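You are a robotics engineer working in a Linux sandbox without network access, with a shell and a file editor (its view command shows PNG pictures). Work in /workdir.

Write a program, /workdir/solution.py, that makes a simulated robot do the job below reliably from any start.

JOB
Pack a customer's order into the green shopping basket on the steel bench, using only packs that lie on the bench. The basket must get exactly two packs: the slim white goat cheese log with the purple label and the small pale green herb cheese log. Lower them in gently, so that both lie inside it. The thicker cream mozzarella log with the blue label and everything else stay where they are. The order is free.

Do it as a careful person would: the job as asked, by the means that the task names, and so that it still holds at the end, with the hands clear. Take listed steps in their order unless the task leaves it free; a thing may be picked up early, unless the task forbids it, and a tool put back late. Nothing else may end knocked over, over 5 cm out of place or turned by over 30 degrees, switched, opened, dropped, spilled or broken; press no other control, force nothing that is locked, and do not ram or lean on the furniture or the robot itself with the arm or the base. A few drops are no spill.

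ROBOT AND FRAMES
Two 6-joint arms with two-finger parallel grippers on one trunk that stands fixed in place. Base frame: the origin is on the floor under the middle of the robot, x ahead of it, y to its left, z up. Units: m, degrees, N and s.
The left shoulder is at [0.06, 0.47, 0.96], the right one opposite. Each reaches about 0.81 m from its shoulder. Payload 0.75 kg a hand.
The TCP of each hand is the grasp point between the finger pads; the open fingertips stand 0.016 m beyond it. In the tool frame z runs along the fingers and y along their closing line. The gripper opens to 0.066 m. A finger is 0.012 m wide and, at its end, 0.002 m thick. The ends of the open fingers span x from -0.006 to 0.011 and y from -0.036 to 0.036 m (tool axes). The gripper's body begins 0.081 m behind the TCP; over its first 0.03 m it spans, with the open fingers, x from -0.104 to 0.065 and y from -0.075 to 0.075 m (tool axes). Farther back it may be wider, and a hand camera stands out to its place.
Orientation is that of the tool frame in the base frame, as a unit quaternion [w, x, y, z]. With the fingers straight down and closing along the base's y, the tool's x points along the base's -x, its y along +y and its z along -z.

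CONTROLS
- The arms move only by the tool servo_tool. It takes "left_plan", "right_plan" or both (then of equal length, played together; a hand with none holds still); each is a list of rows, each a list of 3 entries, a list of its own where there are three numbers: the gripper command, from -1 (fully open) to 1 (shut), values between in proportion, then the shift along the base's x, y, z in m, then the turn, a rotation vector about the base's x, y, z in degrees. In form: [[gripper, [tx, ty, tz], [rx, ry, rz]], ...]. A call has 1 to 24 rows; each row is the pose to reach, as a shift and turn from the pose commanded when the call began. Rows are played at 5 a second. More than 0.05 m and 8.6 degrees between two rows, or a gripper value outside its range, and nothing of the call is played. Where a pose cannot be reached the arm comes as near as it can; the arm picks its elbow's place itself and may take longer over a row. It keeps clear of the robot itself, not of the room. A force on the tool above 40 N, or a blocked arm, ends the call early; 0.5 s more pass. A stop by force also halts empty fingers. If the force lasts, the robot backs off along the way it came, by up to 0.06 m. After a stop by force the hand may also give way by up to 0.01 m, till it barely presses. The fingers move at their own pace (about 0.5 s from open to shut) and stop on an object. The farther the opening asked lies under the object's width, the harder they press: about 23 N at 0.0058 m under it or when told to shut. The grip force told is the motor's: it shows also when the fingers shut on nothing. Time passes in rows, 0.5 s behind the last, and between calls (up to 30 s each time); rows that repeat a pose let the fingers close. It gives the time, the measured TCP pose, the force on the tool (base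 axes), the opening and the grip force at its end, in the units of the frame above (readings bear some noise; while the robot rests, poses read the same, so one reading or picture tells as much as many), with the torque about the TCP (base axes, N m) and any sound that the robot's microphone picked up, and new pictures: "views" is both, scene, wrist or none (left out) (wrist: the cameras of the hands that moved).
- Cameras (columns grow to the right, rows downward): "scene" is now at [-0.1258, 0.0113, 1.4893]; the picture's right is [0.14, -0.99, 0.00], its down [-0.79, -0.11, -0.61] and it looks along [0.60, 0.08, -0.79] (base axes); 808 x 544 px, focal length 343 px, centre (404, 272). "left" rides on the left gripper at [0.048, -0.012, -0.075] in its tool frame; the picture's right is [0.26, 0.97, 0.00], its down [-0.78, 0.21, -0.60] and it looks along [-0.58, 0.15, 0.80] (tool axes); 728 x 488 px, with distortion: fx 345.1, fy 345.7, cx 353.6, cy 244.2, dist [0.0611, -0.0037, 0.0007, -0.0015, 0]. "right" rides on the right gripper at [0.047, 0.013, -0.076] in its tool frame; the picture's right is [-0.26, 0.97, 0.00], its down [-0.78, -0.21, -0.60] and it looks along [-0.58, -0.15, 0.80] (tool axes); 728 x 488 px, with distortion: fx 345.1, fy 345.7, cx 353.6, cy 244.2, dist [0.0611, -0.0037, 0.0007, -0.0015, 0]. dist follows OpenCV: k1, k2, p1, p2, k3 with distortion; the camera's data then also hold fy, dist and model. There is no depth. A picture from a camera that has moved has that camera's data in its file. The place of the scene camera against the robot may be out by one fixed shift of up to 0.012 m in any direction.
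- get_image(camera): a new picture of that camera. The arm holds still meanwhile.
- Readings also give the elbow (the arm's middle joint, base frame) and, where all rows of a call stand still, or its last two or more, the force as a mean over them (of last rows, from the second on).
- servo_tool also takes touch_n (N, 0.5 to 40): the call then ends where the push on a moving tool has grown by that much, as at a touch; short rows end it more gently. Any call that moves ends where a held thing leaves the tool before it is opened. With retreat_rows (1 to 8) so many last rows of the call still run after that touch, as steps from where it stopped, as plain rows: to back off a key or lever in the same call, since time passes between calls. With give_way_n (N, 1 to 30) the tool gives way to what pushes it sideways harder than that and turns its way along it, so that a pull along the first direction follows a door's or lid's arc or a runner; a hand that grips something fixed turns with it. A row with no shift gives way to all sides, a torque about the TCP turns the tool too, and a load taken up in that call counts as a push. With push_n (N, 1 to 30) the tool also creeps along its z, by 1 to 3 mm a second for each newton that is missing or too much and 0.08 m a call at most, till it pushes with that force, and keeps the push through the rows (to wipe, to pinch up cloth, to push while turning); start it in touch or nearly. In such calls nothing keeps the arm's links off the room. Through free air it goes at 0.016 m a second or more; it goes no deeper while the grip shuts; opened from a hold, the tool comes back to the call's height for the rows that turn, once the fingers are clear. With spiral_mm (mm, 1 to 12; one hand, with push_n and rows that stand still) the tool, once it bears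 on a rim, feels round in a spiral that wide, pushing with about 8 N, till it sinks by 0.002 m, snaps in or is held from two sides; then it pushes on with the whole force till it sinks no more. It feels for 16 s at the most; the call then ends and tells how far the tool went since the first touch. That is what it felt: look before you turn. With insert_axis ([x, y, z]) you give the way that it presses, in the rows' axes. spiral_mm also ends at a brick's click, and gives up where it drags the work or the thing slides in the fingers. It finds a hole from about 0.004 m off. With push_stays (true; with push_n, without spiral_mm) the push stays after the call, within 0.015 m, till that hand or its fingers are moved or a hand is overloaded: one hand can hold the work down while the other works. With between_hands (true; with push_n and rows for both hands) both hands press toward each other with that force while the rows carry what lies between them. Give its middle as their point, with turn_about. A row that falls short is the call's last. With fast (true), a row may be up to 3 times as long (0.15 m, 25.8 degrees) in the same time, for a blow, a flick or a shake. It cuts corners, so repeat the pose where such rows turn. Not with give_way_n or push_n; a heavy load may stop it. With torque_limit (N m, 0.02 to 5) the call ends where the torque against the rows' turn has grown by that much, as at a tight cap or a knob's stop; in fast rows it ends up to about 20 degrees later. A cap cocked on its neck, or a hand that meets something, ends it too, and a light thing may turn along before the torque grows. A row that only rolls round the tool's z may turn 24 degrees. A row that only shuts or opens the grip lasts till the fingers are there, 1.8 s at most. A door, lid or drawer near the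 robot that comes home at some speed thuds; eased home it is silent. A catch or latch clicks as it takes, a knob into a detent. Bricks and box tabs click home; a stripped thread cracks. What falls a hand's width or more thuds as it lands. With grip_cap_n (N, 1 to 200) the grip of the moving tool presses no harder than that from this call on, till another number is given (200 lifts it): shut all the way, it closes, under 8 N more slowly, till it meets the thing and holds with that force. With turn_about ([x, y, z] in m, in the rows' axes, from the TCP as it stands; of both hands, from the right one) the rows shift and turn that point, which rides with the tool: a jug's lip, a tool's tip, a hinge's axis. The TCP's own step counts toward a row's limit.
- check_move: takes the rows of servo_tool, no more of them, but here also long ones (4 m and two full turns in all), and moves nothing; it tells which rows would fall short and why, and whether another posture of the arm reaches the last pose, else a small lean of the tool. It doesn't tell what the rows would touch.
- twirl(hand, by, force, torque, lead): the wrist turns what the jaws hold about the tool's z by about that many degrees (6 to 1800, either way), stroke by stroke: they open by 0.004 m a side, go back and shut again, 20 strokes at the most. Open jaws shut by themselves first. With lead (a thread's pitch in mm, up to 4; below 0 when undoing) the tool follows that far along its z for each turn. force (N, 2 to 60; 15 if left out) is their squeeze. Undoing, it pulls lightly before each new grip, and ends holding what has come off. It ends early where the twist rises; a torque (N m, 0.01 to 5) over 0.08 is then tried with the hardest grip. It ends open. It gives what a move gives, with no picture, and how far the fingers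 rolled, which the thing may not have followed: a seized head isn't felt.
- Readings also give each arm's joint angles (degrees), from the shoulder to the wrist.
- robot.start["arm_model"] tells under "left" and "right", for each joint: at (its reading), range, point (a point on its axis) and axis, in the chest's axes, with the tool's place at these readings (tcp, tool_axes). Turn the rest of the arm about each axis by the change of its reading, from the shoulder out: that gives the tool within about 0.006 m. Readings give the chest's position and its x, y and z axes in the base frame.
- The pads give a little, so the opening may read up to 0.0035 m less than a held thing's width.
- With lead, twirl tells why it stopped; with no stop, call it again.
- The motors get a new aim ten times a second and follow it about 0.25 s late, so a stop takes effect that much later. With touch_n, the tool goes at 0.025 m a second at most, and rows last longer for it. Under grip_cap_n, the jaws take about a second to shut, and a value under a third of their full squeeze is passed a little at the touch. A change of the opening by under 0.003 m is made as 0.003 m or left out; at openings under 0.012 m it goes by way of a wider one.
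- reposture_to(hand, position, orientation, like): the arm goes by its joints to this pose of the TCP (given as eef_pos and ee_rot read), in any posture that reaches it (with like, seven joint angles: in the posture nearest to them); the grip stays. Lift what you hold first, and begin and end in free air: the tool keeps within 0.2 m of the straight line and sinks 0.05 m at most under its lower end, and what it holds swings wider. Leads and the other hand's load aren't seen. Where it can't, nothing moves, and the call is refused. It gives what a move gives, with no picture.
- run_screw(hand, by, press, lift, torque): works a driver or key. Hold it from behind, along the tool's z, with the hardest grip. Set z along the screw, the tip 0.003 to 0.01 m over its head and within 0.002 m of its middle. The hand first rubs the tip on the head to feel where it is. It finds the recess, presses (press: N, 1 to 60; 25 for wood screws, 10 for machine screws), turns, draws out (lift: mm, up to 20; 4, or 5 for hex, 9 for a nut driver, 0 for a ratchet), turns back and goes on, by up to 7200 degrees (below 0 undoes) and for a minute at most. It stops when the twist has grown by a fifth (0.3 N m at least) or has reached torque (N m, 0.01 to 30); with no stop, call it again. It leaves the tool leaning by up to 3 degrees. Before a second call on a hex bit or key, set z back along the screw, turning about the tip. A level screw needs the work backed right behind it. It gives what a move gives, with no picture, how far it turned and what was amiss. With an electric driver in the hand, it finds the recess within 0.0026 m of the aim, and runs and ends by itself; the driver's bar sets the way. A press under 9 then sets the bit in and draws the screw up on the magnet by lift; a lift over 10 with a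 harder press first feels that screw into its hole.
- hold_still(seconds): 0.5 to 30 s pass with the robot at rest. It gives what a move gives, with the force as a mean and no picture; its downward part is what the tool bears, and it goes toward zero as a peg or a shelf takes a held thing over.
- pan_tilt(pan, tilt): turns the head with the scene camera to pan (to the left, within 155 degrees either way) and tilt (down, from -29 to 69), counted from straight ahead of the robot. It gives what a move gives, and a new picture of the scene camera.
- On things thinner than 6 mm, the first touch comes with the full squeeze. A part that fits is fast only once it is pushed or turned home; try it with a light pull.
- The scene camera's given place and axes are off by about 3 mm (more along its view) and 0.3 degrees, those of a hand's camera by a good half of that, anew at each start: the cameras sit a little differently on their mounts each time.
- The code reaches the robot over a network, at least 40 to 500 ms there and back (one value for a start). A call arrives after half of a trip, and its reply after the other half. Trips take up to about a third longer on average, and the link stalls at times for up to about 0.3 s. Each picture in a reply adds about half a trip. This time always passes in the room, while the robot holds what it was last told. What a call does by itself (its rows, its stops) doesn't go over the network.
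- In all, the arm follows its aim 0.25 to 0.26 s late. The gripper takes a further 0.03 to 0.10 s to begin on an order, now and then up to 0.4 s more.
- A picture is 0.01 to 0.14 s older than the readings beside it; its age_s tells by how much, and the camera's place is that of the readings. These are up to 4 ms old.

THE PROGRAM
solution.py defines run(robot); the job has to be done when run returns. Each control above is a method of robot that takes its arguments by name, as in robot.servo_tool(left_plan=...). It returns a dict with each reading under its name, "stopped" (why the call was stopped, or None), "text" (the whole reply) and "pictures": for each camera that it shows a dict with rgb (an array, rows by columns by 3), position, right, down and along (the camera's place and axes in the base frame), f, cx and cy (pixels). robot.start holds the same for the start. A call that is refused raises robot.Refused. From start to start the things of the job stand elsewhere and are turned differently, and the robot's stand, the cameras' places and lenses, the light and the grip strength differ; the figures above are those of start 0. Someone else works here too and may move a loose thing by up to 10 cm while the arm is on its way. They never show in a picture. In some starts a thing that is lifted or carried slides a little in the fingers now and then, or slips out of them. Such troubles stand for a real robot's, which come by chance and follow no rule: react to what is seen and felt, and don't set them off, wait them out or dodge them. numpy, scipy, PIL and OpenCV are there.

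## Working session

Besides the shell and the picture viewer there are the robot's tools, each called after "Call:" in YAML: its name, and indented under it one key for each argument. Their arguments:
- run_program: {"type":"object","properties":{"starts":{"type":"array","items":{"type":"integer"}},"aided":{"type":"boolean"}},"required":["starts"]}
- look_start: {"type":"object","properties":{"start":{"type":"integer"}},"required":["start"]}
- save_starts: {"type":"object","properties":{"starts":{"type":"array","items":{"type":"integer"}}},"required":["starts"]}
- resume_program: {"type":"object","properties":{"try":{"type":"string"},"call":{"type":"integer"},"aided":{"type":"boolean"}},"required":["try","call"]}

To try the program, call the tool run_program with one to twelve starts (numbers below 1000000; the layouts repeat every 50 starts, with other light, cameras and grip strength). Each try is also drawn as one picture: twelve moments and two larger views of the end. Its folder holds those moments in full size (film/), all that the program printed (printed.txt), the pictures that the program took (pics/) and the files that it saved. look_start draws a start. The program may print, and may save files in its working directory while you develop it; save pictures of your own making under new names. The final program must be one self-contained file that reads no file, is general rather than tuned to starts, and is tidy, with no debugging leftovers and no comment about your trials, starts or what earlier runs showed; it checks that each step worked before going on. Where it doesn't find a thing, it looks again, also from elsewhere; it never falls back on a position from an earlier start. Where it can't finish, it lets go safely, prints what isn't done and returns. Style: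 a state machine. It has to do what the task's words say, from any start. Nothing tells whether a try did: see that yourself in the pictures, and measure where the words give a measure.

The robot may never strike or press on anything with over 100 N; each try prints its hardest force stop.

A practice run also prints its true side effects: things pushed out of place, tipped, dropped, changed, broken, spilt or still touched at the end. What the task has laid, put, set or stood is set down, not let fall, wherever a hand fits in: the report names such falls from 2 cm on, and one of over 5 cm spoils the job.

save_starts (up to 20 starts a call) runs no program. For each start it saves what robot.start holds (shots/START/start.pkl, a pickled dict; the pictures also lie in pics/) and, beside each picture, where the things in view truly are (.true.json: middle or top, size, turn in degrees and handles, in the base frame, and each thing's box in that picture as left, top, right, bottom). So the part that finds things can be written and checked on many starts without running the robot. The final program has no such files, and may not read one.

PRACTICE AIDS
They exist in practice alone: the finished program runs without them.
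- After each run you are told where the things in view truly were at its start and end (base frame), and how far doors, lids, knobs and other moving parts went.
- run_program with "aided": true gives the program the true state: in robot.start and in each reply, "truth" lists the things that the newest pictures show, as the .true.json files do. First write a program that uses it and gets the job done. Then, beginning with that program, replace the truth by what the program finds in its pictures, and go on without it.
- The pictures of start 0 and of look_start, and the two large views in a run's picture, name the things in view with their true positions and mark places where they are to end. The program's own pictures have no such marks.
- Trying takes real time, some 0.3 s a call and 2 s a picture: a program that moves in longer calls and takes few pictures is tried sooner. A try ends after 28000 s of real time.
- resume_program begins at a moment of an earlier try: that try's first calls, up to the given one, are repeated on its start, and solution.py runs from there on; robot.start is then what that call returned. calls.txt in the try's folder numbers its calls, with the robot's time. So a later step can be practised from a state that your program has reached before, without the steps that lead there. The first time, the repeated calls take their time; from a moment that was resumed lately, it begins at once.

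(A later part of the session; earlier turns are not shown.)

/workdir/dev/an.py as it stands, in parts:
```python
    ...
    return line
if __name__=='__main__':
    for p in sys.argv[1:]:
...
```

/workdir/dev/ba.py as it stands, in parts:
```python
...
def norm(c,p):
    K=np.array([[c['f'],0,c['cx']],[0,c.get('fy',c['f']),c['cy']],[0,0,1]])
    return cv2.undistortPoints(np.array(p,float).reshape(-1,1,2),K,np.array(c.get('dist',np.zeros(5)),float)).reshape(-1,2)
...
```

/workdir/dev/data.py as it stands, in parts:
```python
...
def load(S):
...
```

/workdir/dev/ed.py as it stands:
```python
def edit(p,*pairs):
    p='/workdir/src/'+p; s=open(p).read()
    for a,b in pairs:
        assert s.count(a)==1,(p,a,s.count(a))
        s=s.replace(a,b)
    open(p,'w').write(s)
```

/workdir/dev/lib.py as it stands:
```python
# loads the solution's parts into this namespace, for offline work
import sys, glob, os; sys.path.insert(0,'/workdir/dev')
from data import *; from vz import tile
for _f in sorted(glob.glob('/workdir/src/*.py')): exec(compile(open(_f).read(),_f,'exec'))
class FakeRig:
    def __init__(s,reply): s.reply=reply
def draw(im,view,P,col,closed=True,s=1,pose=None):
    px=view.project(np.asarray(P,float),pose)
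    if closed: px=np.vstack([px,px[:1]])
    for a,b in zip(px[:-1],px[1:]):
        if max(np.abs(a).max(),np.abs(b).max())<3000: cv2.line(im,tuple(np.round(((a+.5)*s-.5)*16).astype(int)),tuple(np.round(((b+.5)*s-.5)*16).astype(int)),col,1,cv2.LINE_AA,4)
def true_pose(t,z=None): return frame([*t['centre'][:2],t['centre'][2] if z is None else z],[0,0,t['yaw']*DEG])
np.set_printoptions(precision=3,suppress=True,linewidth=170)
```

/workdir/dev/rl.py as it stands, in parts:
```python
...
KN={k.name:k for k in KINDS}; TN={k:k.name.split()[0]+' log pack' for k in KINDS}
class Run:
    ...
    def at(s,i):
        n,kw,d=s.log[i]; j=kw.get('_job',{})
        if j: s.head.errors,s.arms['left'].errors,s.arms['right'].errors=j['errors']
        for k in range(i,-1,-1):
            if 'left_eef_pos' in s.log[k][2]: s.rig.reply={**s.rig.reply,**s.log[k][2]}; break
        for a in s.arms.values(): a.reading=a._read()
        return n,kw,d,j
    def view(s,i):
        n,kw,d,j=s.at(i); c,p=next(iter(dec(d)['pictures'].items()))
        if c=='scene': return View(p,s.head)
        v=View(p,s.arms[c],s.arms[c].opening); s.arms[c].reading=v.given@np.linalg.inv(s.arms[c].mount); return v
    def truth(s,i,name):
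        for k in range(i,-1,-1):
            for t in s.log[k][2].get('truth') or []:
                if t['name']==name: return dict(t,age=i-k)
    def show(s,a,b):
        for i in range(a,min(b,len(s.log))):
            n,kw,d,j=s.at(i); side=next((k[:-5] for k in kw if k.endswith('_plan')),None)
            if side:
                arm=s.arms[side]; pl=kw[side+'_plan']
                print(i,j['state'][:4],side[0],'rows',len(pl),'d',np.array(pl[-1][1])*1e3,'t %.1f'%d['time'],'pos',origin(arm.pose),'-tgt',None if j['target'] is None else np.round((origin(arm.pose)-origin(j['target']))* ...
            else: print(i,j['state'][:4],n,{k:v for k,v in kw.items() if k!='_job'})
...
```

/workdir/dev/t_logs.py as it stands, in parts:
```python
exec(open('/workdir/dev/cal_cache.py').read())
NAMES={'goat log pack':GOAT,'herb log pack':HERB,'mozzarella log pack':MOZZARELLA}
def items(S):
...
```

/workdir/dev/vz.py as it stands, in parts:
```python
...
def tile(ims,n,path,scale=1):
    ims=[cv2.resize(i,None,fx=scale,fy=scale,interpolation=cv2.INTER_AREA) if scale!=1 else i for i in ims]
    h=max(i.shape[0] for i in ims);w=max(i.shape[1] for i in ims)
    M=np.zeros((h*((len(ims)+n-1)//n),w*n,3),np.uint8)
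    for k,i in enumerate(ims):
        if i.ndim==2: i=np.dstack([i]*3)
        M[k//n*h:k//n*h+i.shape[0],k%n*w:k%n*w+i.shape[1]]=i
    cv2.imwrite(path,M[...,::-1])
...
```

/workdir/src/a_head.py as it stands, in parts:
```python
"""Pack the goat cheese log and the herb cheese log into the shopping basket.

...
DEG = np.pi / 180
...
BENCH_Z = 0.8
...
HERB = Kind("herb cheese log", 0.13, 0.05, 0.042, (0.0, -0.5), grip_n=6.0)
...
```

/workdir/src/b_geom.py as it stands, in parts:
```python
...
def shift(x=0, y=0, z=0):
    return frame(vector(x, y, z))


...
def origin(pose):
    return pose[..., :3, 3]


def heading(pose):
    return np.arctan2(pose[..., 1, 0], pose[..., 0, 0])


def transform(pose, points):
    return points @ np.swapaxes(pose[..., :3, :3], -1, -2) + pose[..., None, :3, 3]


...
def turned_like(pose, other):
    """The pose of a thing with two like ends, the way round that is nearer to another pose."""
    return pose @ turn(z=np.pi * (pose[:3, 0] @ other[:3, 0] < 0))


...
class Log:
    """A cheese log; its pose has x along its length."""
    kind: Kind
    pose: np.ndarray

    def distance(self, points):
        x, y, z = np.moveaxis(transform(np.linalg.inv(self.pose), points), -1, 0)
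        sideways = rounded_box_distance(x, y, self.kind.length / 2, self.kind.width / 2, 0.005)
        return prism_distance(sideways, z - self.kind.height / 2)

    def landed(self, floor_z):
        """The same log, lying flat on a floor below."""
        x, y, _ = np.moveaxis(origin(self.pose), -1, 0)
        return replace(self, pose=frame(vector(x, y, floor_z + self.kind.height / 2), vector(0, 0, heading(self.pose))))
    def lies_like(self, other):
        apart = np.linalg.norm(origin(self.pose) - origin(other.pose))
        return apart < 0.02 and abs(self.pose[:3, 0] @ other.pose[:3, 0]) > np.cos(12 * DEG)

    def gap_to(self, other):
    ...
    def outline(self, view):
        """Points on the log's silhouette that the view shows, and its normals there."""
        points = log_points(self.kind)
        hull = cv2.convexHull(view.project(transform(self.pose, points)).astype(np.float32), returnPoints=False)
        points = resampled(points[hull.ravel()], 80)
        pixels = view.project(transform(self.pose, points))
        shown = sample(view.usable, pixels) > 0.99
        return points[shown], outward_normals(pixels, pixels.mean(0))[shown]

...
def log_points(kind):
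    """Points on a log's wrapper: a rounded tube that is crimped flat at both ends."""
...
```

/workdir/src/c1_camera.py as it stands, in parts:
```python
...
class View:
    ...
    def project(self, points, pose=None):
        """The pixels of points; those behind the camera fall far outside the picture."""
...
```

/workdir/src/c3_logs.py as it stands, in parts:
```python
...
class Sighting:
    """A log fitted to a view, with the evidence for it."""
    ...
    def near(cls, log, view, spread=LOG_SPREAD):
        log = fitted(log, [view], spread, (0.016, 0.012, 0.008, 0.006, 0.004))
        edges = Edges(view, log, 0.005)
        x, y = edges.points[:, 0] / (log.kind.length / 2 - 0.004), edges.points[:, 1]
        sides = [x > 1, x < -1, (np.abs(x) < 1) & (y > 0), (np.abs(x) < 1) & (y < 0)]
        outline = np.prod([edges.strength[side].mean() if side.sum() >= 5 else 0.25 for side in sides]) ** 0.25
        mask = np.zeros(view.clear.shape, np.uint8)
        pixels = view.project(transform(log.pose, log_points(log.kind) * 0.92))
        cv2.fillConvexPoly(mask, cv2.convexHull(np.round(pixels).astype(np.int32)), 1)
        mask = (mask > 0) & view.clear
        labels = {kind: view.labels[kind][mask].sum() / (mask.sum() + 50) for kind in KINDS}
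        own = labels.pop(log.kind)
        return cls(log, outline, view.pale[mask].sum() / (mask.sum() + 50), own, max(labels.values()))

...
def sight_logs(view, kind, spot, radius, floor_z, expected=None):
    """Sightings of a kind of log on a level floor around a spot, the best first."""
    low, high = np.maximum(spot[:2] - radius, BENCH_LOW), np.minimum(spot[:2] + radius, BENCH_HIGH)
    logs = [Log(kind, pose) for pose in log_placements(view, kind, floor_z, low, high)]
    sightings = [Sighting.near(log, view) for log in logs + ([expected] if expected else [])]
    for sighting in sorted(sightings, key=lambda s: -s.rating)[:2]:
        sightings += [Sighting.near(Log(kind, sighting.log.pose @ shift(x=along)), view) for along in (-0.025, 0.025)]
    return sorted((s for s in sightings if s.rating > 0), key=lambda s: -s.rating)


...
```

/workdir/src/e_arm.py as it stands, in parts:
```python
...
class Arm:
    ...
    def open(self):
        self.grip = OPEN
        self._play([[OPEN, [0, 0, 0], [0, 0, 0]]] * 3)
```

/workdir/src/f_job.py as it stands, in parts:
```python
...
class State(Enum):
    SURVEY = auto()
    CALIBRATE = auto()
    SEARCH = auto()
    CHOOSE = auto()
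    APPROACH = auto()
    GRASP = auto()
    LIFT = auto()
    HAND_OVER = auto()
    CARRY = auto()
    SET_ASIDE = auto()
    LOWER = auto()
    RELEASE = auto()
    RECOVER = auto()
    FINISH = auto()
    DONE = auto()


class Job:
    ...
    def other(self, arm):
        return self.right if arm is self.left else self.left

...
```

```bash
cd /workdir && python3 dev/an.py '019_*'
```

```text
 100 hr G73 F7 e(3 2 4) lean41 w50 g3.9 | l9/-21 l9/-21 c6/-39 l16/-28 r16/-28 | F5 gap10 tilt11
 100 gl G109 F7 e(-7 -1 2) lean1 w50 g9.5 | l2/-0 l2/-0 h5/-0 h5/-0 h2/-0 c6/7 l13/18 r13/18 | F6 gap6 tilt19
 101 hr G73 F7 e(4 3 3) lean0 w48 g4.4 | [74 STOP z0.880]
 101 hr G101 F8 e(4 4 3) lean0 w48 g5.9 | l2/-0 l8/2 c8/1 l8/-0 r8/-0 | F6 gap1 tilt1
 101 gl G137 F7 e(3 6 3) lean0 w50 g9.8 | l2/-0 l8/2 c8/2 l12/3 r12/3 | F6 gap2 tilt2
 103 hr G73 F7 e(3 -0 3) lean5 w48 g5.3 | l26/4 [76 STOP z0.881]
 103 hr G163 F6 e(-11 -0 -9) lean35 w41 g4.5 | l3/-27 l3/-27 c3/-27 l3/-27 r3/-27 | F25 gap41 tilt89
 103 gl G200 F7 e(5 -7 3) lean0 w50 g10.1 | l3/-0 l3/-0 c4/-1 l7/-0 r7/-0 | F3 gap7 tilt4
 104 hr G59 F7 e(7 -2 5) lean6 w48 g4.3 | l4/-5 l4/-5 c4/-5 l4/-5 r4/-5 | F4 gap0 tilt0
 104 gl G95 F7 e(3 -4 2) lean0 w50 g9.9 | l2/-0 l2/-0 c3/2 l3/1 r3/1 | F4 gap11 tilt6
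 106 hr G73 F7 e(19 1 -6) lean32 w50 g4.8 | l-7/22 l6/25 c2/21 l2/21 r2/21 | F9 gap9 tilt13
 106 gl G109 F7 e(1 -4 2) lean0 w50 g9.5 | l2/-0 l2/-0 c2/-0 l2/-0 r2/-0 | F5 gap9 tilt13
 111 hr G59 F7 e(3 -1 2) lean0 w48 g5.6 | l2/-1 l2/-1 c8/3 l8/-0 r8/-0 | F8 gap0 tilt0
 111 gl G95 F8 e(-9 5 3) lean0 w50 g10.3 | l3/1 l4/1 h7/-1 h6/-1 h4/-1 c5/0 l4/0 r4/0 | F5 gap2 tilt3
 64 hr G65 F8 e(0 3 4) lean0 w48 g6.0 | l4/-0 l4/-0 c3/1 l3/1 r3/1 | F5 gap3 tilt5
 64 gl G101 F6 e(-10 -1 0) lean0 w50 g9.4 | l0/-0 l1/-0 h1/1 h-2/3 h5/3 c6/3 l5/4 r5/4 | F9 gap0 tilt0
 65 hr G59 F7 e(-7 5 2) lean0 w48 g5.3 | l2/-0 l2/1 c2/-2 l2/-3 r2/-3 | F6 gap1 tilt3
 65 gl G95 F7 e(-14 6 3) lean0 w50 g8.6 | l2/-0 l3/-0 h3/-0 h2/-0 h2/0 c2/-1 l3/-1 r3/-1 | F9 gap0 tilt0
 66 hr G59 F7 e(8 3 2) lean0 w48 g5.0 | l1/3 l2/-2 c0/4 l0/3 r0/3 | F5 gap1 tilt2
 66 gl G95 F7 e(2 6 3) lean0 w50 g9.9 | l2/0 l2/0 c3/0 l2/1 r2/1 | F4 gap14 tilt6
 67 hr G59 F7 e(10 -5 2) lean0 w48 g5.6 | [60 STOP z0.877]
 67 hr G84 F7 e(10 -4 1) lean0 w48 g3.7 | l1/0 l0/-1 c1/0 l0/0 r0/0 | F5 gap0 tilt0
 67 gl G120 F7 e(3 4 2) lean0 w50 g9.1 | l2/0 l2/0 c12/2 l11/3 r11/3 | F4 gap1 tilt1
 68 hr G74 F8 e(-2 4 2) lean0 w48 g5.2 | l1/-1 l1/-1 c1/-0 l1/1 r1/1 | F5 gap1 tilt4
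 68 gl G110 F7 e(4 8 4) lean1 w50 g9.6 | l4/-0 l3/1 c3/1 l2/2 r2/2 | F4 gap5 tilt6
 69 hr G59 F7 e(11 1 3) lean0 w48 g4.7 | l2/-1 l7/1 c7/0 l7/1 r7/1 | F4 gap3 tilt10
 69 gl G95 F8 e(3 -4 3) lean0 w50 g9.7 | [96 STOP z0.878]
 69 gl G120 F8 e(2 -4 3) lean0 w50 g9.7 | l2/-0 l2/1 c2/-0 l9/1 r9/1 | F5 gap2 tilt7
```

```bash
cd /workdir && cat > /tmp/t42.py <<'E'
exec(open('/workdir/dev/rl.py').read())
r=Run('019_start103')
for i in range(72,182):
    n,kw,d,j=r.at(i)
    if n=='get_image' and kw['camera']!='scene':
        t=[t for t in d.get('truth',[]) if t['name'].startswith('herb log')]
        L=j['logs'].get(HERB.name)
        print(i,j['state'][:5],kw['camera'][0],'true',t and (t[0]['centre'],t[0]['yaw'],t[0]['tilt']),'est',origin(L),'%.0f'%(heading(L)/DEG),'sighted' if HERB.name in j['sighted'] else '')
r.show(168,180)
E
python3 /tmp/t42.py
```

```text
73 GRASP r true ([0.391, -0.342, 0.821], -79.0, 0) est [ 0.391 -0.347  0.821] 101 
75 LIFT r true ([0.39, -0.349, 0.825], -79.0, 11) est [ 0.391 -0.347  0.821] 101 
84 SEARC r true ([0.433, -0.337, 0.825], -84.0, 90) est [ 0.392 -0.351  0.821] 100 
87 SEARC r true ([0.433, -0.337, 0.825], -84.0, 90) est [ 0.392 -0.351  0.821] 100 
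90 SEARC l true ([0.433, -0.337, 0.825], -84.0, 90) est [ 0.435 -0.327  0.821] 95 sighted
95 APPRO r true ([0.433, -0.337, 0.825], -84.0, 90) est [ 0.435 -0.327  0.821] 95 
102 SEARC r true ([0.433, -0.337, 0.825], -84.0, 90) est [ 0.435 -0.327  0.821] 95 
105 SEARC r true ([0.433, -0.337, 0.825], -84.0, 90) est [ 0.435 -0.327  0.821] 95 
108 SEARC l true ([0.433, -0.337, 0.825], -84.0, 90) est [ 0.435 -0.327  0.821] 95 
111 SEARC r true ([0.433, -0.337, 0.825], -84.0, 90) est [ 0.435 -0.327  0.821] 95 
114 SEARC l true ([0.433, -0.337, 0.825], -84.0, 90) est [ 0.435 -0.327  0.821] 95 
117 SEARC r true ([0.433, -0.337, 0.825], -84.0, 90) est [ 0.435 -0.327  0.821] 95 
120 SEARC l true ([0.433, -0.337, 0.825], -84.0, 90) est [ 0.435 -0.327  0.821] 95 
123 SEARC r true ([0.433, -0.337, 0.825], -84.0, 90) est [ 0.435 -0.327  0.821] 95 
128 APPRO r true ([0.433, -0.337, 0.825], -84.0, 90) est [ 0.434 -0.33   0.821] 95 
135 SEARC r true ([0.433, -0.337, 0.825], -84.0, 90) est [ 0.434 -0.33   0.821] 95 
138 SEARC r true ([0.433, -0.337, 0.825], -84.0, 90) est [ 0.434 -0.33   0.821] 95 
141 SEARC l true ([0.433, -0.337, 0.825], -84.0, 90) est [ 0.435 -0.328  0.821] 95 sighted
144 SEARC r true ([0.433, -0.337, 0.825], -84.0, 90) est [ 0.435 -0.328  0.821] 95 sighted
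147 SEARC l true ([0.433, -0.337, 0.825], -84.0, 90) est [ 0.435 -0.328  0.821] 95 sighted
152 APPRO r true ([0.433, -0.337, 0.825], -84.0, 90) est [ 0.435 -0.328  0.821] 95 
154 GRASP r true ([0.433, -0.337, 0.825], -84.0, 90) est [ 0.435 -0.324  0.821] 96 
157 GRASP r true ([0.433, -0.337, 0.825], -84.0, 90) est [ 0.434 -0.324  0.821] 92 
163 GRASP r true ([0.438, -0.337, 0.825], -87.0, 90) est [ 0.434 -0.323  0.821] 93 
165 LIFT r true ([0.434, -0.377, 0.859], -83.0, 88) est [ 0.434 -0.323  0.821] 93 
167 LIFT r true ([0.441, -0.363, 1.094], 72.0, 85) est [ 0.434 -0.323  0.821] 93 
170 CARRY r true ([0.374, -0.18, 1.084], -110.0, 92) est [ 0.434 -0.323  0.821] 93 
173 LOWER r true ([0.387, -0.161, 0.873], -127.0, 89) est [ 0.434 -0.323  0.821] 93 
179 RELEA r true ([0.39, -0.157, 0.866], -127.0, 89) est [ 0.399 -0.149  0.825] -126 
168 CARR get_image {'camera': 'scene'}
169 CARR r rows 21 d [-65.741 191.5    -3.843] t 395.0 pos [ 0.377 -0.181  1.129] -tgt None F [-18.5, -19.5, -20.3] w 0.0403 g 4.7 
170 CARR get_image {'camera': 'right'}
171 CARR get_image {'camera': 'scene'}
172 LOWE r rows 16 d [  19.797   28.6   -269.845] t 400.3 pos [ 0.394 -0.156  0.868] -tgt [-2.7 -1.  37.2] F [-11.4, -11.6, 8.7] w 0.0406 g 4.8 
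173 LOWE get_image {'camera': 'right'}
174 LOWE r rows 5 d [  3.152   1.092 -16.666] t 403.2 pos [ 0.397 -0.152  0.854] -tgt [-0.5  2.7 23.4] F [-14.4, -14.1, 11.7] w 0.0419 g 7.3 
175 LOWE r rows 5 d [ -2.43   -6.684 -14.87 ] t 404.9 pos [ 0.397 -0.152  0.851] -tgt [-0.2  2.7 19.7] F [12.0, 16.3, 24.9] w 0.0419 g 7.2 
176 RECO l rows 3 d [0. 0. 0.] t 406.1 pos [0.218 0.551 1.163] -tgt [-178.9  705.4  331.8] F [1.6, 1.4, 0.2] w 0.066 g 0.1 
177 RECO l rows 3 d [ 4.426  0.613 -5.969] t 407.4 pos [0.221 0.55  1.158] -tgt [-176.4  704.9  327.3] F [-3.6, -0.2, -4.8] w 0.066 g 0.1 
178 RECO r rows 7 d [0. 0. 0.] t 409.5 pos [ 0.397 -0.153  0.849] -tgt [-0.5  1.6 18.4] F [7.3, 9.6, 22.9] w 0.0419 g 7.8 
179 RELE get_image {'camera': 'right'}
```

```bash
cd /workdir && cat dev/vz.py | head -30; cat > /tmp/t43.py <<'E'
exec(open('/workdir/dev/rl.py').read())
r=Run('019_start103'); ims=[]
for i in (84,87,95,102,128,152,154,157):
    v=r.view(i); c=v.project(np.array([[.433,-.337,.825]]))[0].astype(int); h=90 if i<150 else 160
    im=np.pad(v.rgb,((200,200),(200,200),(0,0)))[c[1]+200-h:c[1]+200+h,c[0]+200-h:c[0]+200+h]
    im=cv2.resize(im,(360,360),interpolation=cv2.INTER_CUBIC); cv2.putText(im,str(i),(5,20),0,.7,(255,255,0),2); ims.append(im)
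cv2.imwrite('/tmp/v.png',np.vstack([np.hstack(ims[:4]),np.hstack(ims[4:])])[...,::-1])
E
python3 /tmp/t43.py
```

```text
import numpy as np, cv2, pickle, json
from scipy.spatial.transform import Rotation as Rot
def proj(cam,P):
    P=np.atleast_2d(P)-np.array(cam['position'])
    x=P@np.array(cam['right']);y=P@np.array(cam['down']);z=P@np.array(cam['along'])
    x=x/z;y=y/z
    if 'dist' in cam:
        k1,k2,p1,p2,k3=cam['dist'];r=x*x+y*y;g=1+r*(k1+r*(k2+r*k3))
        x,y=x*g+2*p1*x*y+p2*(r+2*x*x),y*g+p1*(r+2*y*y)+2*p2*x*y
    return np.stack([cam['f']*x+cam['cx'],cam.get('fy',cam['f'])*y+cam['cy']],1)
def poly(im,cam,P,col,closed=True,s=1):
    P=np.array(P,float); 
    if closed: P=np.vstack([P,P[:1]])
    Q=np.vstack([np.linspace(a,b,8) for a,b in zip(P[:-1],P[1:])])
    cv2.polylines(im,[np.round(((proj(cam,Q)+.5)*s-.5)*16).astype(np.int32)],False,col,1,cv2.LINE_AA,4)
def rect(c,yaw,l,w,z):
    a=np.radians(yaw);u=np.array([np.cos(a),np.sin(a),0]);v=np.array([-np.sin(a),np.cos(a),0]);c=np.array([c[0],c[1],z])
    return [c+u*l/2*i+v*w/2*j for i,j in((1,1),(1,-1),(-1,-1),(-1,1))]
def tile(ims,n,path,scale=1):
    ims=[cv2.resize(i,None,fx=scale,fy=scale,interpolation=cv2.INTER_AREA) if scale!=1 else i for i in ims]
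    h=max(i.shape[0] for i in ims);w=max(i.shape[1] for i in ims)
    M=np.zeros((h*((len(ims)+n-1)//n),w*n,3),np.uint8)
    for k,i in enumerate(ims):
        if i.ndim==2: i=np.dstack([i]*3)
        M[k//n*h:k//n*h+i.shape[0],k%n*w:k%n*w+i.shape[1]]=i
    cv2.imwrite(path,M[...,::-1])
def q2R(q): return Rot.from_quat([q[1],q[2],q[3],q[0]]).as_matrix()
```

View /tmp/v.png

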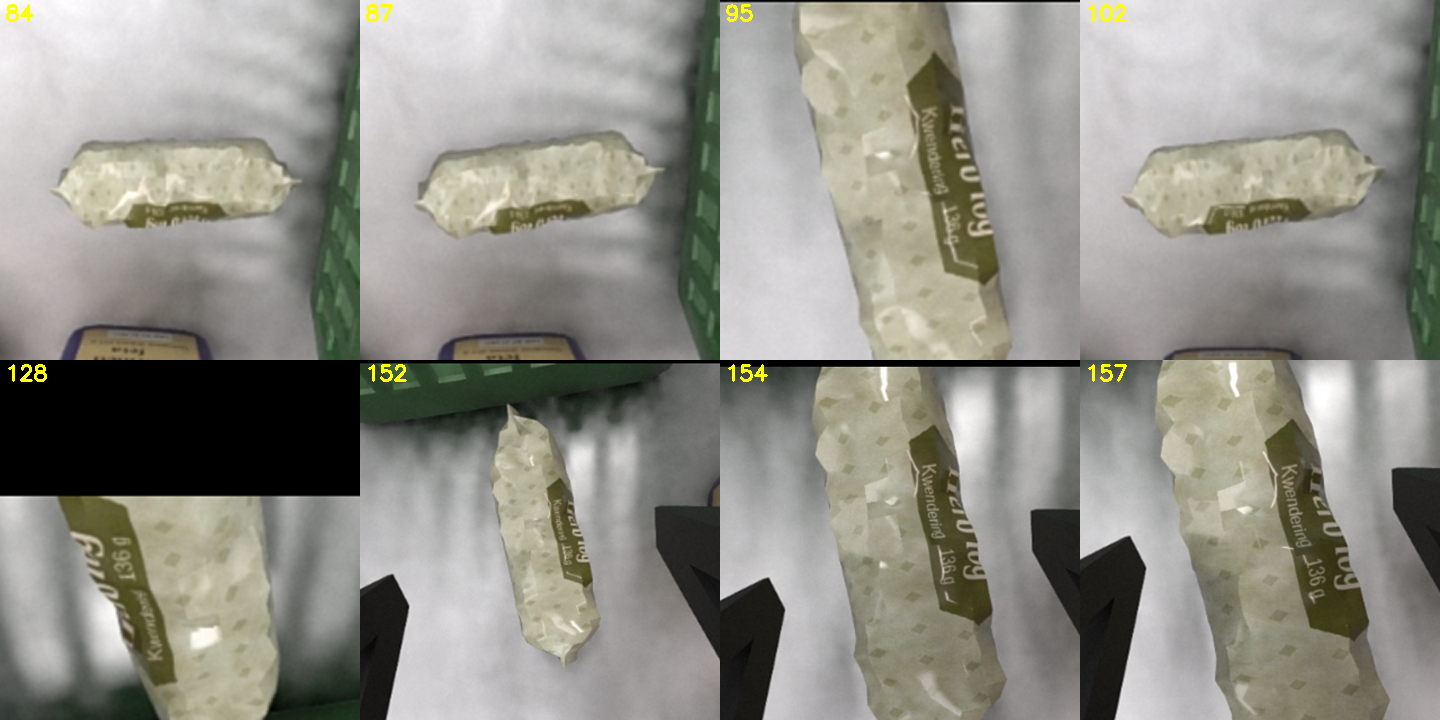

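```bash
cd /workdir && cat > /tmp/t44.py <<'E'
exec(open('/workdir/dev/rl.py').read())
def sheet(name,idx,out='/tmp/v.png',n=3,scale=.62):
    r=Run(name); ims=[]
    for i in idx:
        v=r.view(i); im=v.rgb.copy(); n_,kw,d,j=r.at(i); h=r.log[i+1][1]['_job']['held']
        if h is not None and kw['camera']==j['arm']:
            p=v.project(transform(h,log_points(KN[j['kind']])),v.carrier.mount); cv2.polylines(im,[cv2.convexHull(p.astype(np.int32))],True,(255,0,0),1)
        cv2.putText(im,'%d %s'%(i,j['state']),(5,25),0,.9,(255,255,0),2); ims.append(im)
    tile(ims,n,out,scale)
if __name__=='__main__':
    sheet('019_start103',(163,165,167,170,173,179))
    r=Run('019_start106'); prev=None
    for i in range(58,92):
        n,kw,d,j=r.at(i); b=[t for t in d.get('truth') or [] if t['name']=='shopping basket']; h=[t for t in d.get('truth') or [] if t['name'].startswith('herb log')]
        r.show(i,i+1)
        if n=='get_image': print('      ',b and (b[0]['centre'],b[0]['yaw']),h and (h[0]['centre'],h[0]['yaw'],h[0]['tilt']), origin(j['logs'][HERB.name]))
E
python3 /tmp/t44.py
```

```text
58 SEAR r rows 13 d [-256.507 -281.747   40.654] t 111.1 pos [ 0.22  -0.553  1.166] -tgt None F [7.3, -2.4, 10.8] w 0.0659 g 0.0 
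59 CHOO get_image {'camera': 'scene'}
       ([0.432, -0.025, 0.915], 0.0) ([0.448, -0.204, 0.821], 36.0, 0) [ 0.45  -0.199  0.821]
60 APPR r rows 13 d [223.742 313.315 -44.401] t 122.0 pos [ 0.432 -0.241  1.124] -tgt None F [-11.4, -6.7, -6.4] w 0.0659 g 0.1 
61 APPR r rows 12 d [  -8.324  -10.846 -172.   ] t 125.2 pos [ 0.432 -0.256  0.958] -tgt [-16.2 -53.8 132. ] F [1.8, -0.1, 6.6] w 0.0659 g 0.0 
62 APPR get_image {'camera': 'right'}
       ([0.432, -0.025, 0.915], 0.0) ([0.448, -0.204, 0.821], 36.0, 0) [ 0.45  -0.199  0.821]
63 APPR r rows 7 d [ -3.344  30.889 -83.775] t 128.2 pos [ 0.431 -0.227  0.873] -tgt [-17.7 -25.5  47. ] F [1.9, 0.1, 5.7] w 0.0659 g 0.1 
64 GRAS get_image {'camera': 'right'}
       ([0.432, -0.025, 0.915], 0.0) ([0.448, -0.204, 0.821], 36.0, 0) [ 0.454 -0.198  0.821]
65 GRAS r rows 6 d [19.256 12.676 -3.264] t 130.8 pos [ 0.446 -0.217  0.866] -tgt [-12.  -19.8  39.5] F [-9.7, -6.5, 3.3] w 0.0659 g 0.1 
66 GRAS r rows 4 d [ 1.216  4.169 -8.78 ] t 132.4 pos [ 0.447 -0.213  0.856] -tgt [-10.9 -16.3  30.3] F [-7.9, -5.3, 4.0] w 0.0659 g 0.1 
67 GRAS get_image {'camera': 'right'}
       ([0.432, -0.025, 0.915], 0.0) ([0.448, -0.204, 0.821], 36.0, 0) [ 0.46  -0.195  0.822]
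68 GRAS r rows 4 d [ 6.126  6.525 -7.382] t 134.6 pos [ 0.455 -0.207  0.849] -tgt [ -7.5 -12.6  22.3] F [-11.1, -7.0, 2.5] w 0.0659 g 0.1 
69 GRAS r rows 4 d [ 1.876  4.935 -7.099] t 136.2 pos [ 0.456 -0.202  0.841] -tgt [-6.1 -7.2 15.1] F [-10.6, -6.6, 4.2] w 0.0659 g 0.2 
70 GRAS r rows 4 d [ 3.25   3.502 -7.422] t 137.8 pos [ 0.459 -0.2    0.833] -tgt [-2.8 -5.3  7.2] F [-9.8, -5.8, 5.8] w 0.0659 g 0.0 
71 GRAS r rows 4 d [ 2.522  5.555 -7.16 ] t 139.4 pos [ 0.462 -0.194  0.826] -tgt [-0.5  0.5 -0.3] F [-8.9, -6.9, 6.9] w 0.0659 g 0.1 
72 GRAS r rows 7 d [0. 0. 0.] t 142.6 pos [ 0.463 -0.193  0.826] -tgt [ 0.5  1.9 -0.3] F [-10.7, -6.1, 2.5] w 0.0504 g 4.8 
73 GRAS get_image {'camera': 'right'}
       ([0.432, -0.025, 0.915], 0.0) ([0.447, -0.202, 0.821], 37.0, 0) [ 0.464 -0.192  0.822]
74 LIFT r rows 6 d [-33.758 -40.079  50.776] t 145.5 pos [ 0.428 -0.228  0.867] -tgt [-34.2 -33.5  40.5] F [11.7, 7.7, -8.5] w 0.0491 g 4.5 
75 LIFT get_image {'camera': 'right'}
       ([0.432, -0.025, 0.915], 0.0) ([0.411, -0.234, 0.851], 19.0, 48) [ 0.464 -0.192  0.822]
76 LIFT r rows 16 d [ 16.99  -18.264 257.395] t 150.3 pos [ 0.441 -0.242  1.135] -tgt [-21.6 -47.3 308.4] F [-12.3, -6.3, -11.3] w 0.0489 g 4.5 
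77 LIFT get_image {'camera': 'right'}
       ([0.432, -0.025, 0.915], 0.0) ([0.427, -0.247, 1.118], 17.0, 53) [ 0.464 -0.192  0.822]
78 CARR get_image {'camera': 'scene'}
       ([0.432, -0.025, 0.915], 0.0) ([0.427, -0.247, 1.119], 17.0, 53) [ 0.464 -0.192  0.822]
79 CARR r rows 15 d [-118.136  149.548    0.928] t 160.1 pos [ 0.321 -0.088  1.129] -tgt None F [-13.4, -21.1, -18.4] w 0.0489 g 4.5 
80 CARR get_image {'camera': 'right'}
       ([0.432, -0.025, 0.915], 0.0) ([0.323, -0.105, 1.119], 121.0, 24) [ 0.464 -0.192  0.822]
81 CARR get_image {'camera': 'scene'}
       ([0.432, -0.025, 0.915], 0.0) ([0.323, -0.105, 1.119], 121.0, 24) [ 0.464 -0.192  0.822]
82 LOWE r rows 17 d [  20.47    13.104 -269.44 ] t 166.0 pos [ 0.339 -0.074  0.863] -tgt [-4.8 -6.7 29.6] F [2.3, 3.7, 5.5] w 0.0481 g 4.7 
83 LOWE get_image {'camera': 'right'}
       ([0.432, -0.028, 0.915], 1.0) ([0.338, -0.087, 0.857], 129.0, 27) [ 0.464 -0.192  0.822]
84 LOWE r rows 5 d [ 8.803  6.745 -4.877] t 168.5 pos [ 0.345 -0.071  0.853] -tgt [ 1.5 -4.3 19.6] F [-10.5, -15.9, 0.4] w 0.0481 g 4.9 
85 LOWE r rows 4 d [-3.025  5.399 -7.507] t 170.2 pos [ 0.345 -0.067  0.847] -tgt [ 1.1  0.2 13.8] F [-8.7, -14.1, 2.5] w 0.0479 g 3.9 
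86 LOWE r rows 4 d [ -4.645  -4.366 -13.064] t 171.8 pos [ 0.342 -0.066  0.841] -tgt [-1.8  1.3  7.9] F [1.6, 1.5, 9.2] w 0.0481 g 4.5 
87 LOWE r rows 4 d [ 3.727 -2.842 -7.916] t 173.4 pos [ 0.342 -0.067  0.831] -tgt [-1.4  0.  -1.8] F [-9.8, -12.3, 5.1] w 0.0481 g 4.4 
88 RELE get_image {'camera': 'right'}
       ([0.432, -0.029, 0.915], 1.0) ([0.341, -0.078, 0.834], 127.0, 13) [ 0.464 -0.192  0.822]
89 RELE r rows 3 d [0. 0. 0.] t 175.9 pos [ 0.343 -0.069  0.829] -tgt [-0.3 -1.7 -4.1] F [0.6, 1.2, 4.3] w 0.0659 g 0.1 
90 RELE r rows 19 d [-23.308 -18.029 314.529] t 180.7 pos [ 0.327 -0.082  1.126] -tgt [-16.3 -14.7 292.5] F [0.8, -1.0, -8.9] w 0.0659 g 0.1 
91 RELE r rows 19 d [-114.454 -466.358   27.364] t 185.4 pos [ 0.218 -0.557  1.171] -tgt None F [7.4, -1.6, 10.5] w 0.0659 g 0.0 
```

View /tmp/v.png

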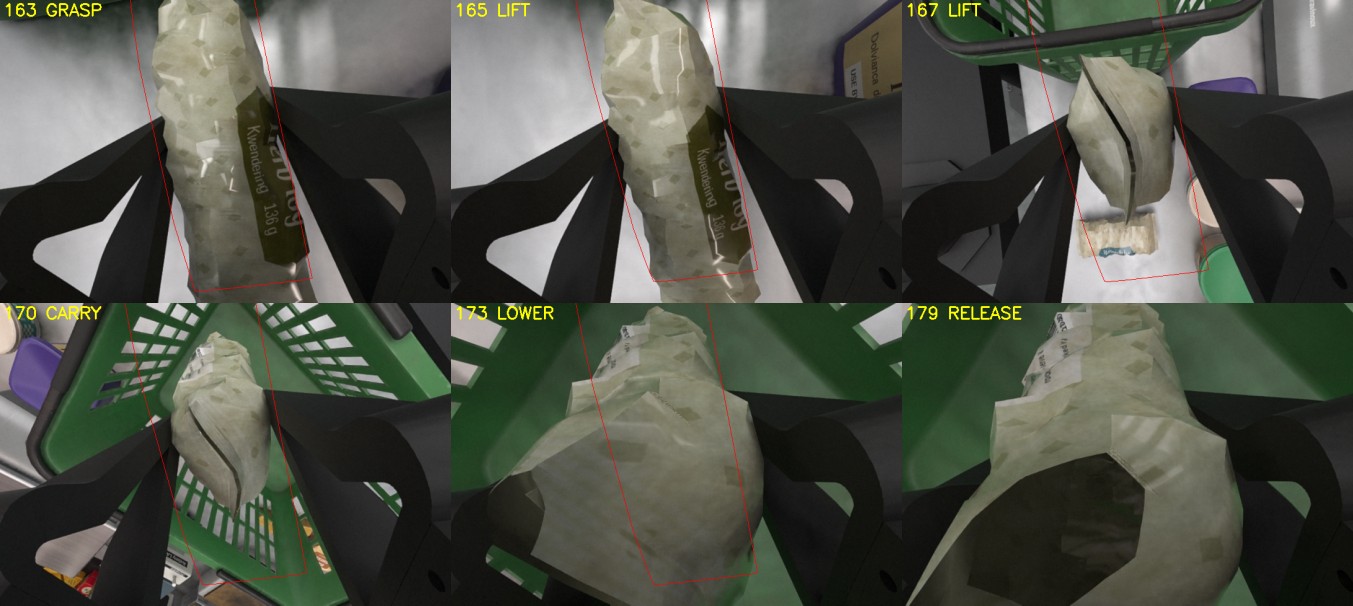

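```bash
cd /workdir && cat > /tmp/t45.py <<'E'
exec(open('/workdir/dev/rl.py').read())
from multiprocessing import Pool
def one(name):
    r=Run(name); out=[]; cur=None
    for i in range(1,len(r.log)-1):
        n,kw,d,j=r.at(i)
        if n=='get_image' and kw['camera']==j['arm'] and j['state'] in('APPROACH','GRASP') and 'grip_cap_n' not in r.log[i-1][1]:
            k=KN[j['kind']]; t=r.truth(i,TN[k]); T=true_pose(t)
            def err(P): e=T[:3,:3].T@(origin(P)-origin(T)); return e[:2]*1e3
            if j['state']=='APPROACH': cur=dict(name=name,k=k.name[0],idx=[i],e=[err(j['logs'][k.name])],lean=np.degrees(np.arccos(-j['target'][2,2])),tilt=t['tilt']); out.append(cur)
            else: cur['idx'].append(i)
            cur['e'].append(err(r.log[i+1][1]['_job']['logs'][k.name])); cur['state']=r.log[i+1][1]['_job']['state']
    return [c for c in out if len(c['idx'])==3 and c['state']=='GRASP']
if __name__=='__main__':
    names=[os.path.basename(x) for p in ('014','016','017','018','019') for x in sorted(glob.glob('/workdir/runs/%s_*'%p))]
    C=sum(Pool(2).map(one,names),[]); pickle.dump(C,open('/tmp/grasps.pkl','wb'))
    E=np.array([c['e'] for c in C]); print(len(C),'rms along',np.sqrt((E[...,0]**2).mean(0)),'max',np.abs(E[...,0]).max(0),'across',np.sqrt((E[...,1]**2).mean(0)))
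    for c in C:
        e=np.array(c['e'])
        if np.abs(e[:,0]).max()>8: print(c['name'],c['k'],c['idx'],'lean%.0f tilt%d'%(c['lean'],c['tilt']),np.round(e[:,0]),np.round(e[:,1]))
E
python3 /tmp/t45.py
```

```text
82 rms along [4.886 4.752 5.042 5.872] max [14.356 13.162 15.021 19.856] across [3.826 3.815 3.752 3.725]
014_start6 h [62, 64, 67] lean10 tilt0 [ 9.  7. 11. 13.] [ 0. -0. -0.  0.]
014_start8 h [48, 50, 53] lean0 tilt0 [ 5.  5.  8. 10.] [-4. -5. -4. -4.]
016_start52 g [85, 87, 90] lean0 tilt0 [14.  9.  8.  8.] [2. 2. 3. 3.]
016_start54 h [62, 64, 67] lean17 tilt0 [ 2. 10.  6.  2.] [0. 0. 1. 1.]
016_start56 h [48, 50, 53] lean10 tilt0 [ 8.  6. 12. 16.] [ 1. -0.  0.  0.]
016_start58 h [48, 50, 53] lean0 tilt0 [ 4.  4.  8. 11.] [-6. -4. -4. -4.]
017_start102 g [180, 182, 185] lean0 tilt0 [ 4.  9. 10.  9.] [5. 4. 4. 4.]
017_start102 g [212, 214, 217] lean0 tilt0 [ 8. 10. 10.  8.] [5. 4. 4. 4.]
017_start102 g [257, 259, 262] lean0 tilt0 [10. 11. 11. 10.] [-2. -3. -4. -4.]
017_start109 h [78, 80, 83] lean5 tilt0 [-8. -7. -3. -1.] [-3. -5. -4. -4.]
017_start109 g [248, 250, 253] lean0 tilt0 [-7. -7. -6. -8.] [-1. -0. -0.  0.]
018_start63 h [90, 92, 95] lean0 tilt0 [-11.  -7.  -6.  -3.] [2. 1. 1. 1.]
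019_start103 h [152, 154, 157] lean35 tilt90 [ -9. -13. -13. -14.] [3. 3. 3. 2.]
019_start106 h [62, 64, 67] lean32 tilt0 [ 5.  8. 15. 20.] [3. 1. 1. 0.]
019_start65 h [48, 50, 53] lean0 tilt0 [ -9. -10.  -9.  -6.] [-5. -4. -3. -3.]
019_start67 h [48, 50, 53] lean0 tilt0 [7. 5. 4. 9.] [2. 2. 2. 2.]
019_start67 h [73, 75, 78] lean0 tilt0 [5. 3. 4. 8.] [3. 3. 2. 2.]
019_start69 h [48, 50, 53] lean0 tilt0 [10.  9. 11. 12.] [-1. -2. -1. -2.]/tmp/t45.py:10: RuntimeWarning: invalid value encountered in arccos
  if j['state']=='APPROACH': cur=dict(name=name,k=k.name[0],idx=[i],e=[err(j['logs'][k.name])],lean=np.degrees(np.arccos(-j['target'][2,2])),tilt=t['tilt']); out.append(cur)
/tmp/t45.py:10: RuntimeWarning: invalid value encountered in arccos
  if j['state']=='APPROACH': cur=dict(name=name,k=k.name[0],idx=[i],e=[err(j['logs'][k.name])],lean=np.degrees(np.arccos(-j['target'][2,2])),tilt=t['tilt']); out.append(cur)
```

```bash
cd /workdir && cat > /tmp/t46.py <<'E'
exec(open('/workdir/dev/rl.py').read())
C=pickle.load(open('/tmp/grasps.pkl','rb')); R={}
for c in C:
    r=R.get(c['name']) or R.setdefault(c['name'],Run(c['name'])); i=c['idx'][1]; j=r.log[i][1]['_job']; k=KN[j['kind']]; T=true_pose(r.truth(i,TN[k]))
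    s=np.sign(T[:3,0]@j['target'][:3,0]); c['a']=np.array(c['e'])[:,0]*s
for k in 'hg':
    A=np.array([c['a'] for c in C if c['k']==k]); D=A-A[:,:1]
    print(k,len(A),'mean',A.mean(0),'sd',A.std(0),'| drift mean',D.mean(0),'sd',D.std(0),'max',np.abs(D).max(0))
ims=[]
for name,i in (('019_start106',62),('019_start106',64),('019_start106',67),('016_start56',48),('016_start56',50),('016_start56',53)):
    r=R[name]; v=r.view(i); im=v.rgb.copy(); j=r.log[i+1][1]['_job']; k=KN[j['kind']]
    for P,col in ((j['logs'][k.name],(255,0,0)),(true_pose(r.truth(i,TN[k])),(0,0,255))):
        p=v.project(transform(P,log_points(k))); cv2.polylines(im,[cv2.convexHull(p.astype(np.int32))],True,col,1)
    ims.append(im[:360,130:600])
tile(ims,3,'/tmp/v.png')
E
python3 /tmp/t46.py
```

```text
h 42 mean [-1.25   0.191 -1.268 -3.114] sd [5.155 5.169 5.666 6.194] | drift mean [ 0.     1.441 -0.018 -1.864] sd [0.    2.528 3.621 4.314] max [ 0.     8.258 10.459 15.294]
g 40 mean [-0.136  0.335  0.051 -1.408] sd [4.402 4.253 4.088 4.269] | drift mean [ 0.     0.471  0.187 -1.272] sd [0.    1.799 2.296 2.137] max [0.    5.762 6.307 5.95 ]
```

View /tmp/v.png

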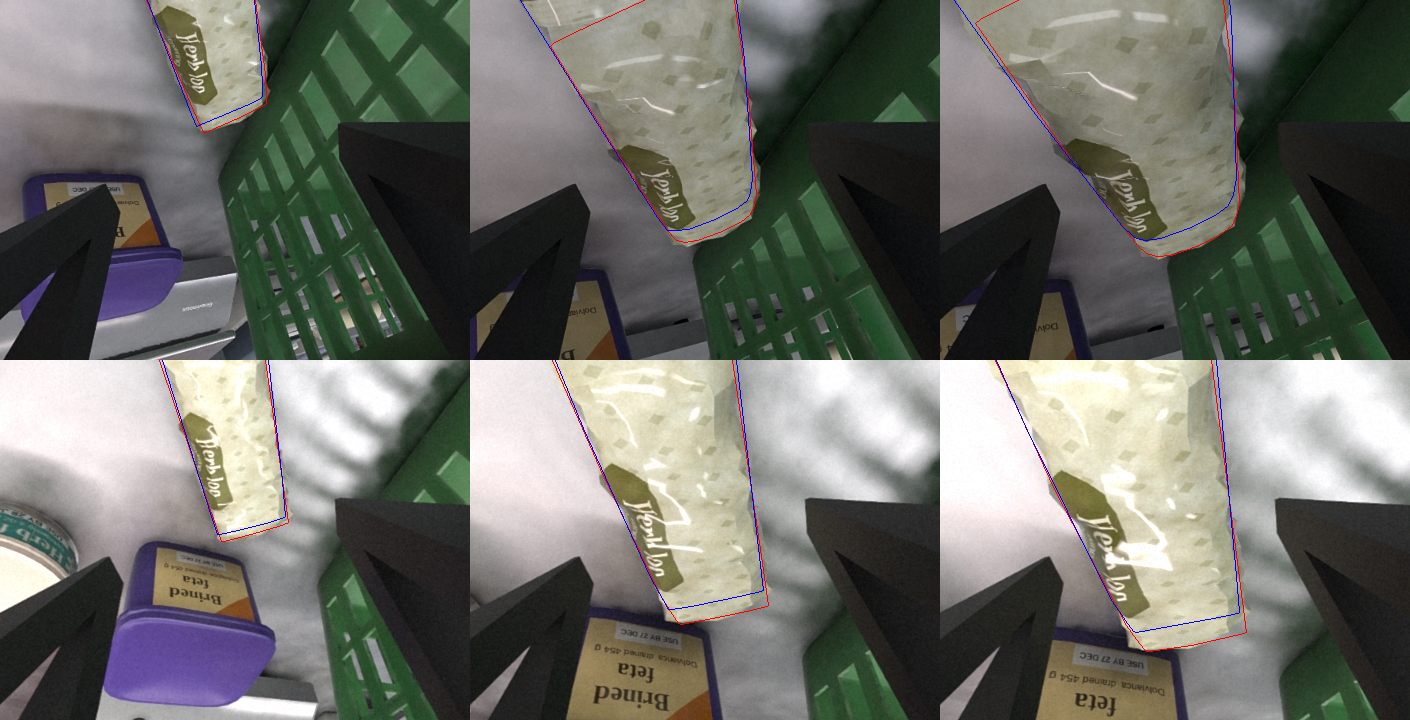

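```bash
cd /workdir && cat > /tmp/t47.py <<'E'
exec(open('/workdir/dev/rl.py').read())
from multiprocessing import Pool
C=pickle.load(open('/tmp/grasps.pkl','rb'))
OFF=(-.08,-.06,-.04,-.025,.025,.04,.06,.08)
def one(c):
    r=Run(c['name']); i=c['idx'][1]; j=r.log[i][1]['_job']; k=KN[j['kind']]; P=j['logs'][k.name]; s=np.sign(P[:3,0]@j['target'][:3,0])
    V=[r.view(i) for i in c['idx'][1:]]; out=[]
    for o in OFF:
        L=Log(k,P@shift(x=s*o)); ok=True
        for v in V:
            S=Sighting.near(L,v); ok=ok and S.rating>=0 and S.log.lies_like(L); L=S.log
        out.append(ok and np.linalg.norm(origin(L.pose)-origin(P))>.015)
    return out
if __name__=='__main__':
    A=np.array(Pool(2).map(one,C[::2])); print(OFF,A.mean(0))
    for x in sorted(glob.glob('/workdir/runs/01[3-9]_*')):
        r=Run(os.path.basename(x)); last={}
        for i,(n,kw,d) in enumerate(r.log):
            for t in d.get('truth') or []:
                if t['name'] in('herb log pack','goat log pack','shopping basket','mozzarella log pack'):
                    p=last.get(t['name']); st=kw.get('_job',{}).get('state')
                    if p and st in('APPROACH','GRASP','SEARCH','CHOOSE','CALIBRATE') and p[1] in ('APPROACH','GRASP','SEARCH','CHOOSE','CALIBRATE') and np.linalg.norm(np.subtract(t['centre'],p[0]['centre']))>.012:
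                        e=true_pose(p[0])[:3,:3].T@np.subtract(t['centre'],p[0]['centre'])*1e3; print(os.path.basename(x),i,st,t['name'][:4],np.round(e[:2]),'%.0f'%np.hypot(*e[:2]),t['yaw']-p[0]['yaw'])
                    last[t['name']]=(t,st)
E
python3 /tmp/t47.py
```

```text
(-0.08, -0.06, -0.04, -0.025, 0.025, 0.04, 0.06, 0.08) [0.    0.    0.073 0.098 1.    1.    0.951 0.78 ]
013_start2 73 APPROACH herb [51. -6.] 52 0.0
013_start5 47 APPROACH herb [-3. 97.] 97 -2.0
014_start6 49 APPROACH herb [-48.  30.] 57 1.0
014_start6 50 GRASP herb [-19.  12.] 22 -1.0
016_start50 49 APPROACH herb [49. 44.] 66 -1.0
016_start50 50 GRASP herb [15. 14.] 20 1.0
016_start53 49 APPROACH herb [-46.  46.] 65 1.0
016_start54 49 APPROACH herb [-57.  -9.] 57 0.0
016_start57 85 APPROACH goat [ 45. -34.] 57 -1.0
017_start102 49 APPROACH herb [44. 49.] 66 -1.0
019_start100 49 APPROACH herb [35. 60.] 69 1.0
019_start101 49 APPROACH herb [-64.  27.] 69 0.0
019_start103 49 APPROACH herb [-56. -34.] 66 0.0
019_start103 50 GRASP herb [-12.  -7.] 13 0.0
019_start106 49 APPROACH herb [-5. 68.] 68 2.0
```

```bash
cd /workdir && cp -r src old/src_019 && python3 - <<'E'
exec(open('dev/ed.py').read())
edit('b_geom.py',
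('''    """A cheese log; its pose has x along its length."""
    kind: Kind
    pose: np.ndarray

''','''    """A cheese log; its pose has x along its length and z up.  After a fall it may rest on its narrow side."""
    kind: Kind
    pose: np.ndarray
    on_edge: bool = False

    @property
    def wrapper(self):
        points = log_points(self.kind)
        return points[:, (0, 2, 1)] + (0, 0, (self.kind.width - self.kind.height) / 2) if self.on_edge else points

'''),
('''        return apart < 0.02 and abs(self.pose[:3, 0] @ other.pose[:3, 0]) > np.cos(12 * DEG)
''','''        return apart < 0.025 and abs(self.pose[:3, 0] @ other.pose[:3, 0]) > np.cos(12 * DEG)

    def corrected(self, seen):
        """The log as a close view shows it, which tells its place along its length only roughly."""
        pose = turned_like(seen.pose, self.pose)
        along = (origin(self.pose) - origin(pose)) @ pose[:3, 0]
        return replace(seen, pose=pose @ shift(x=np.clip(along, -0.012, 0.012)))
'''),
('''        points = log_points(self.kind)
        hull =''','''        points = self.wrapper
        hull ='''))
edit('c3_logs.py',
("transform(log.pose, log_points(log.kind) * 0.92)","transform(log.pose, log.wrapper * 0.92)"),
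('''        sightings += [Sighting.near(Log(kind, sighting.log.pose @ shift(x=along)), view) for along in (-0.025, 0.025)]
''','''        sightings += [Sighting.near(Log(kind, sighting.log.pose @ shift(x=along), on_edge), view)
                      for along, on_edge in product((-0.05, -0.025, 0, 0.025, 0.05), (False, True))]
'''))
E
cat > /tmp/t48.py <<'E'
exec(open('/workdir/dev/rl.py').read())
from multiprocessing import Pool
import time
C=pickle.load(open('/tmp/grasps.pkl','rb'))
OFF=(0,-.06,-.04,.04,.06,.08)
def one(c):
    r=Run(c['name']); i=c['idx'][0]; j=r.log[i][1]['_job']; k=KN[j['kind']]; P=j['logs'][k.name]; s=np.sign(P[:3,0]@j['target'][:3,0])
    V=[r.view(i) for i in c['idx']]; out=[]; info=''
    for o in OFF:
        L=Log(k,P@shift(x=s*o)); ok=True
        for v in V[1 if o else 0:]:
            S=sight_logs(v,k,origin(L.pose),.06,BENCH_Z,L); ok=bool(S) and S[0].log.lies_like(L)
            if o==0: info+=' [%s]'%('none' if not S else '%.2f %s %.0f'%(S[0].rating,'E' if S[0].log.on_edge else 'f',s*(P[:3,0]@(origin(S[0].log.pose)-origin(P)))*1e3))
            if not ok: break
            L=L.corrected(S[0].log)
        out.append(ok)
    if not out[0] or any(out[1:]) or 'E' in info: print(c['name'],c['k'],c['idx'],'lean%.0f'%c['lean'],np.array(out)*1,info,flush=True)
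    return out
if __name__=='__main__':
    t=time.time(); A=np.array(Pool(2).map(one,C)); print(OFF,A.mean(0),time.time()-t)
E
python3 /tmp/t48.py
```

```text
014_start0 g [84, 86, 89] lean0 [1 0 0 0 0 1]  [0.17 f -1] [0.15 f -2] [0.16 f -4]
016_start50 g [181, 183, 186] lean0 [1 0 0 0 0 1]  [0.12 f 4] [0.15 f 2] [0.13 f -1]
016_start54 h [62, 64, 67] lean17 [0 0 0 0 0 0]  [0.08 f 9] [0.13 f 3] [0.06 f 25]
016_start56 h [48, 50, 53] lean10 [1 0 0 1 0 0]  [0.09 f 2] [0.09 f 23] [0.08 f 18]
017_start109 g [192, 194, 197] lean0 [1 0 0 0 0 1]  [0.15 f -0] [0.14 f 1] [0.15 f -1]
019_start101 g [126, 128, 131] lean0 [0 0 0 0 0 0]  [0.18 f 2] [0.16 f 30]
019_start103 h [152, 154, 157] lean35 [1 0 0 0 0 0]  [0.04 f 4] [0.04 E 25] [0.10 f -10]
019_start106 h [62, 64, 67] lean32 [1 0 1 0 0 0]  [0.09 f -4] [0.06 f -23] [0.12 f -21]
019_start64 h [54, 56, 59] lean0 [1 0 0 0 0 1]  [0.18 f 3] [0.19 f 2] [0.18 f 0]
019_start65 h [48, 50, 53] lean0 [1 0 0 0 0 1]  [0.12 f 1] [0.13 f -17] [0.11 f -3]
019_start69 g [109, 111, 114] lean0 [1 0 0 0 0 1]  [0.17 f -1] [0.15 f -0] [0.14 f -2]
(0, -0.06, -0.04, 0.04, 0.06, 0.08) [0.976 0.    0.012 0.012 0.    0.073] 220.20019626617432
```

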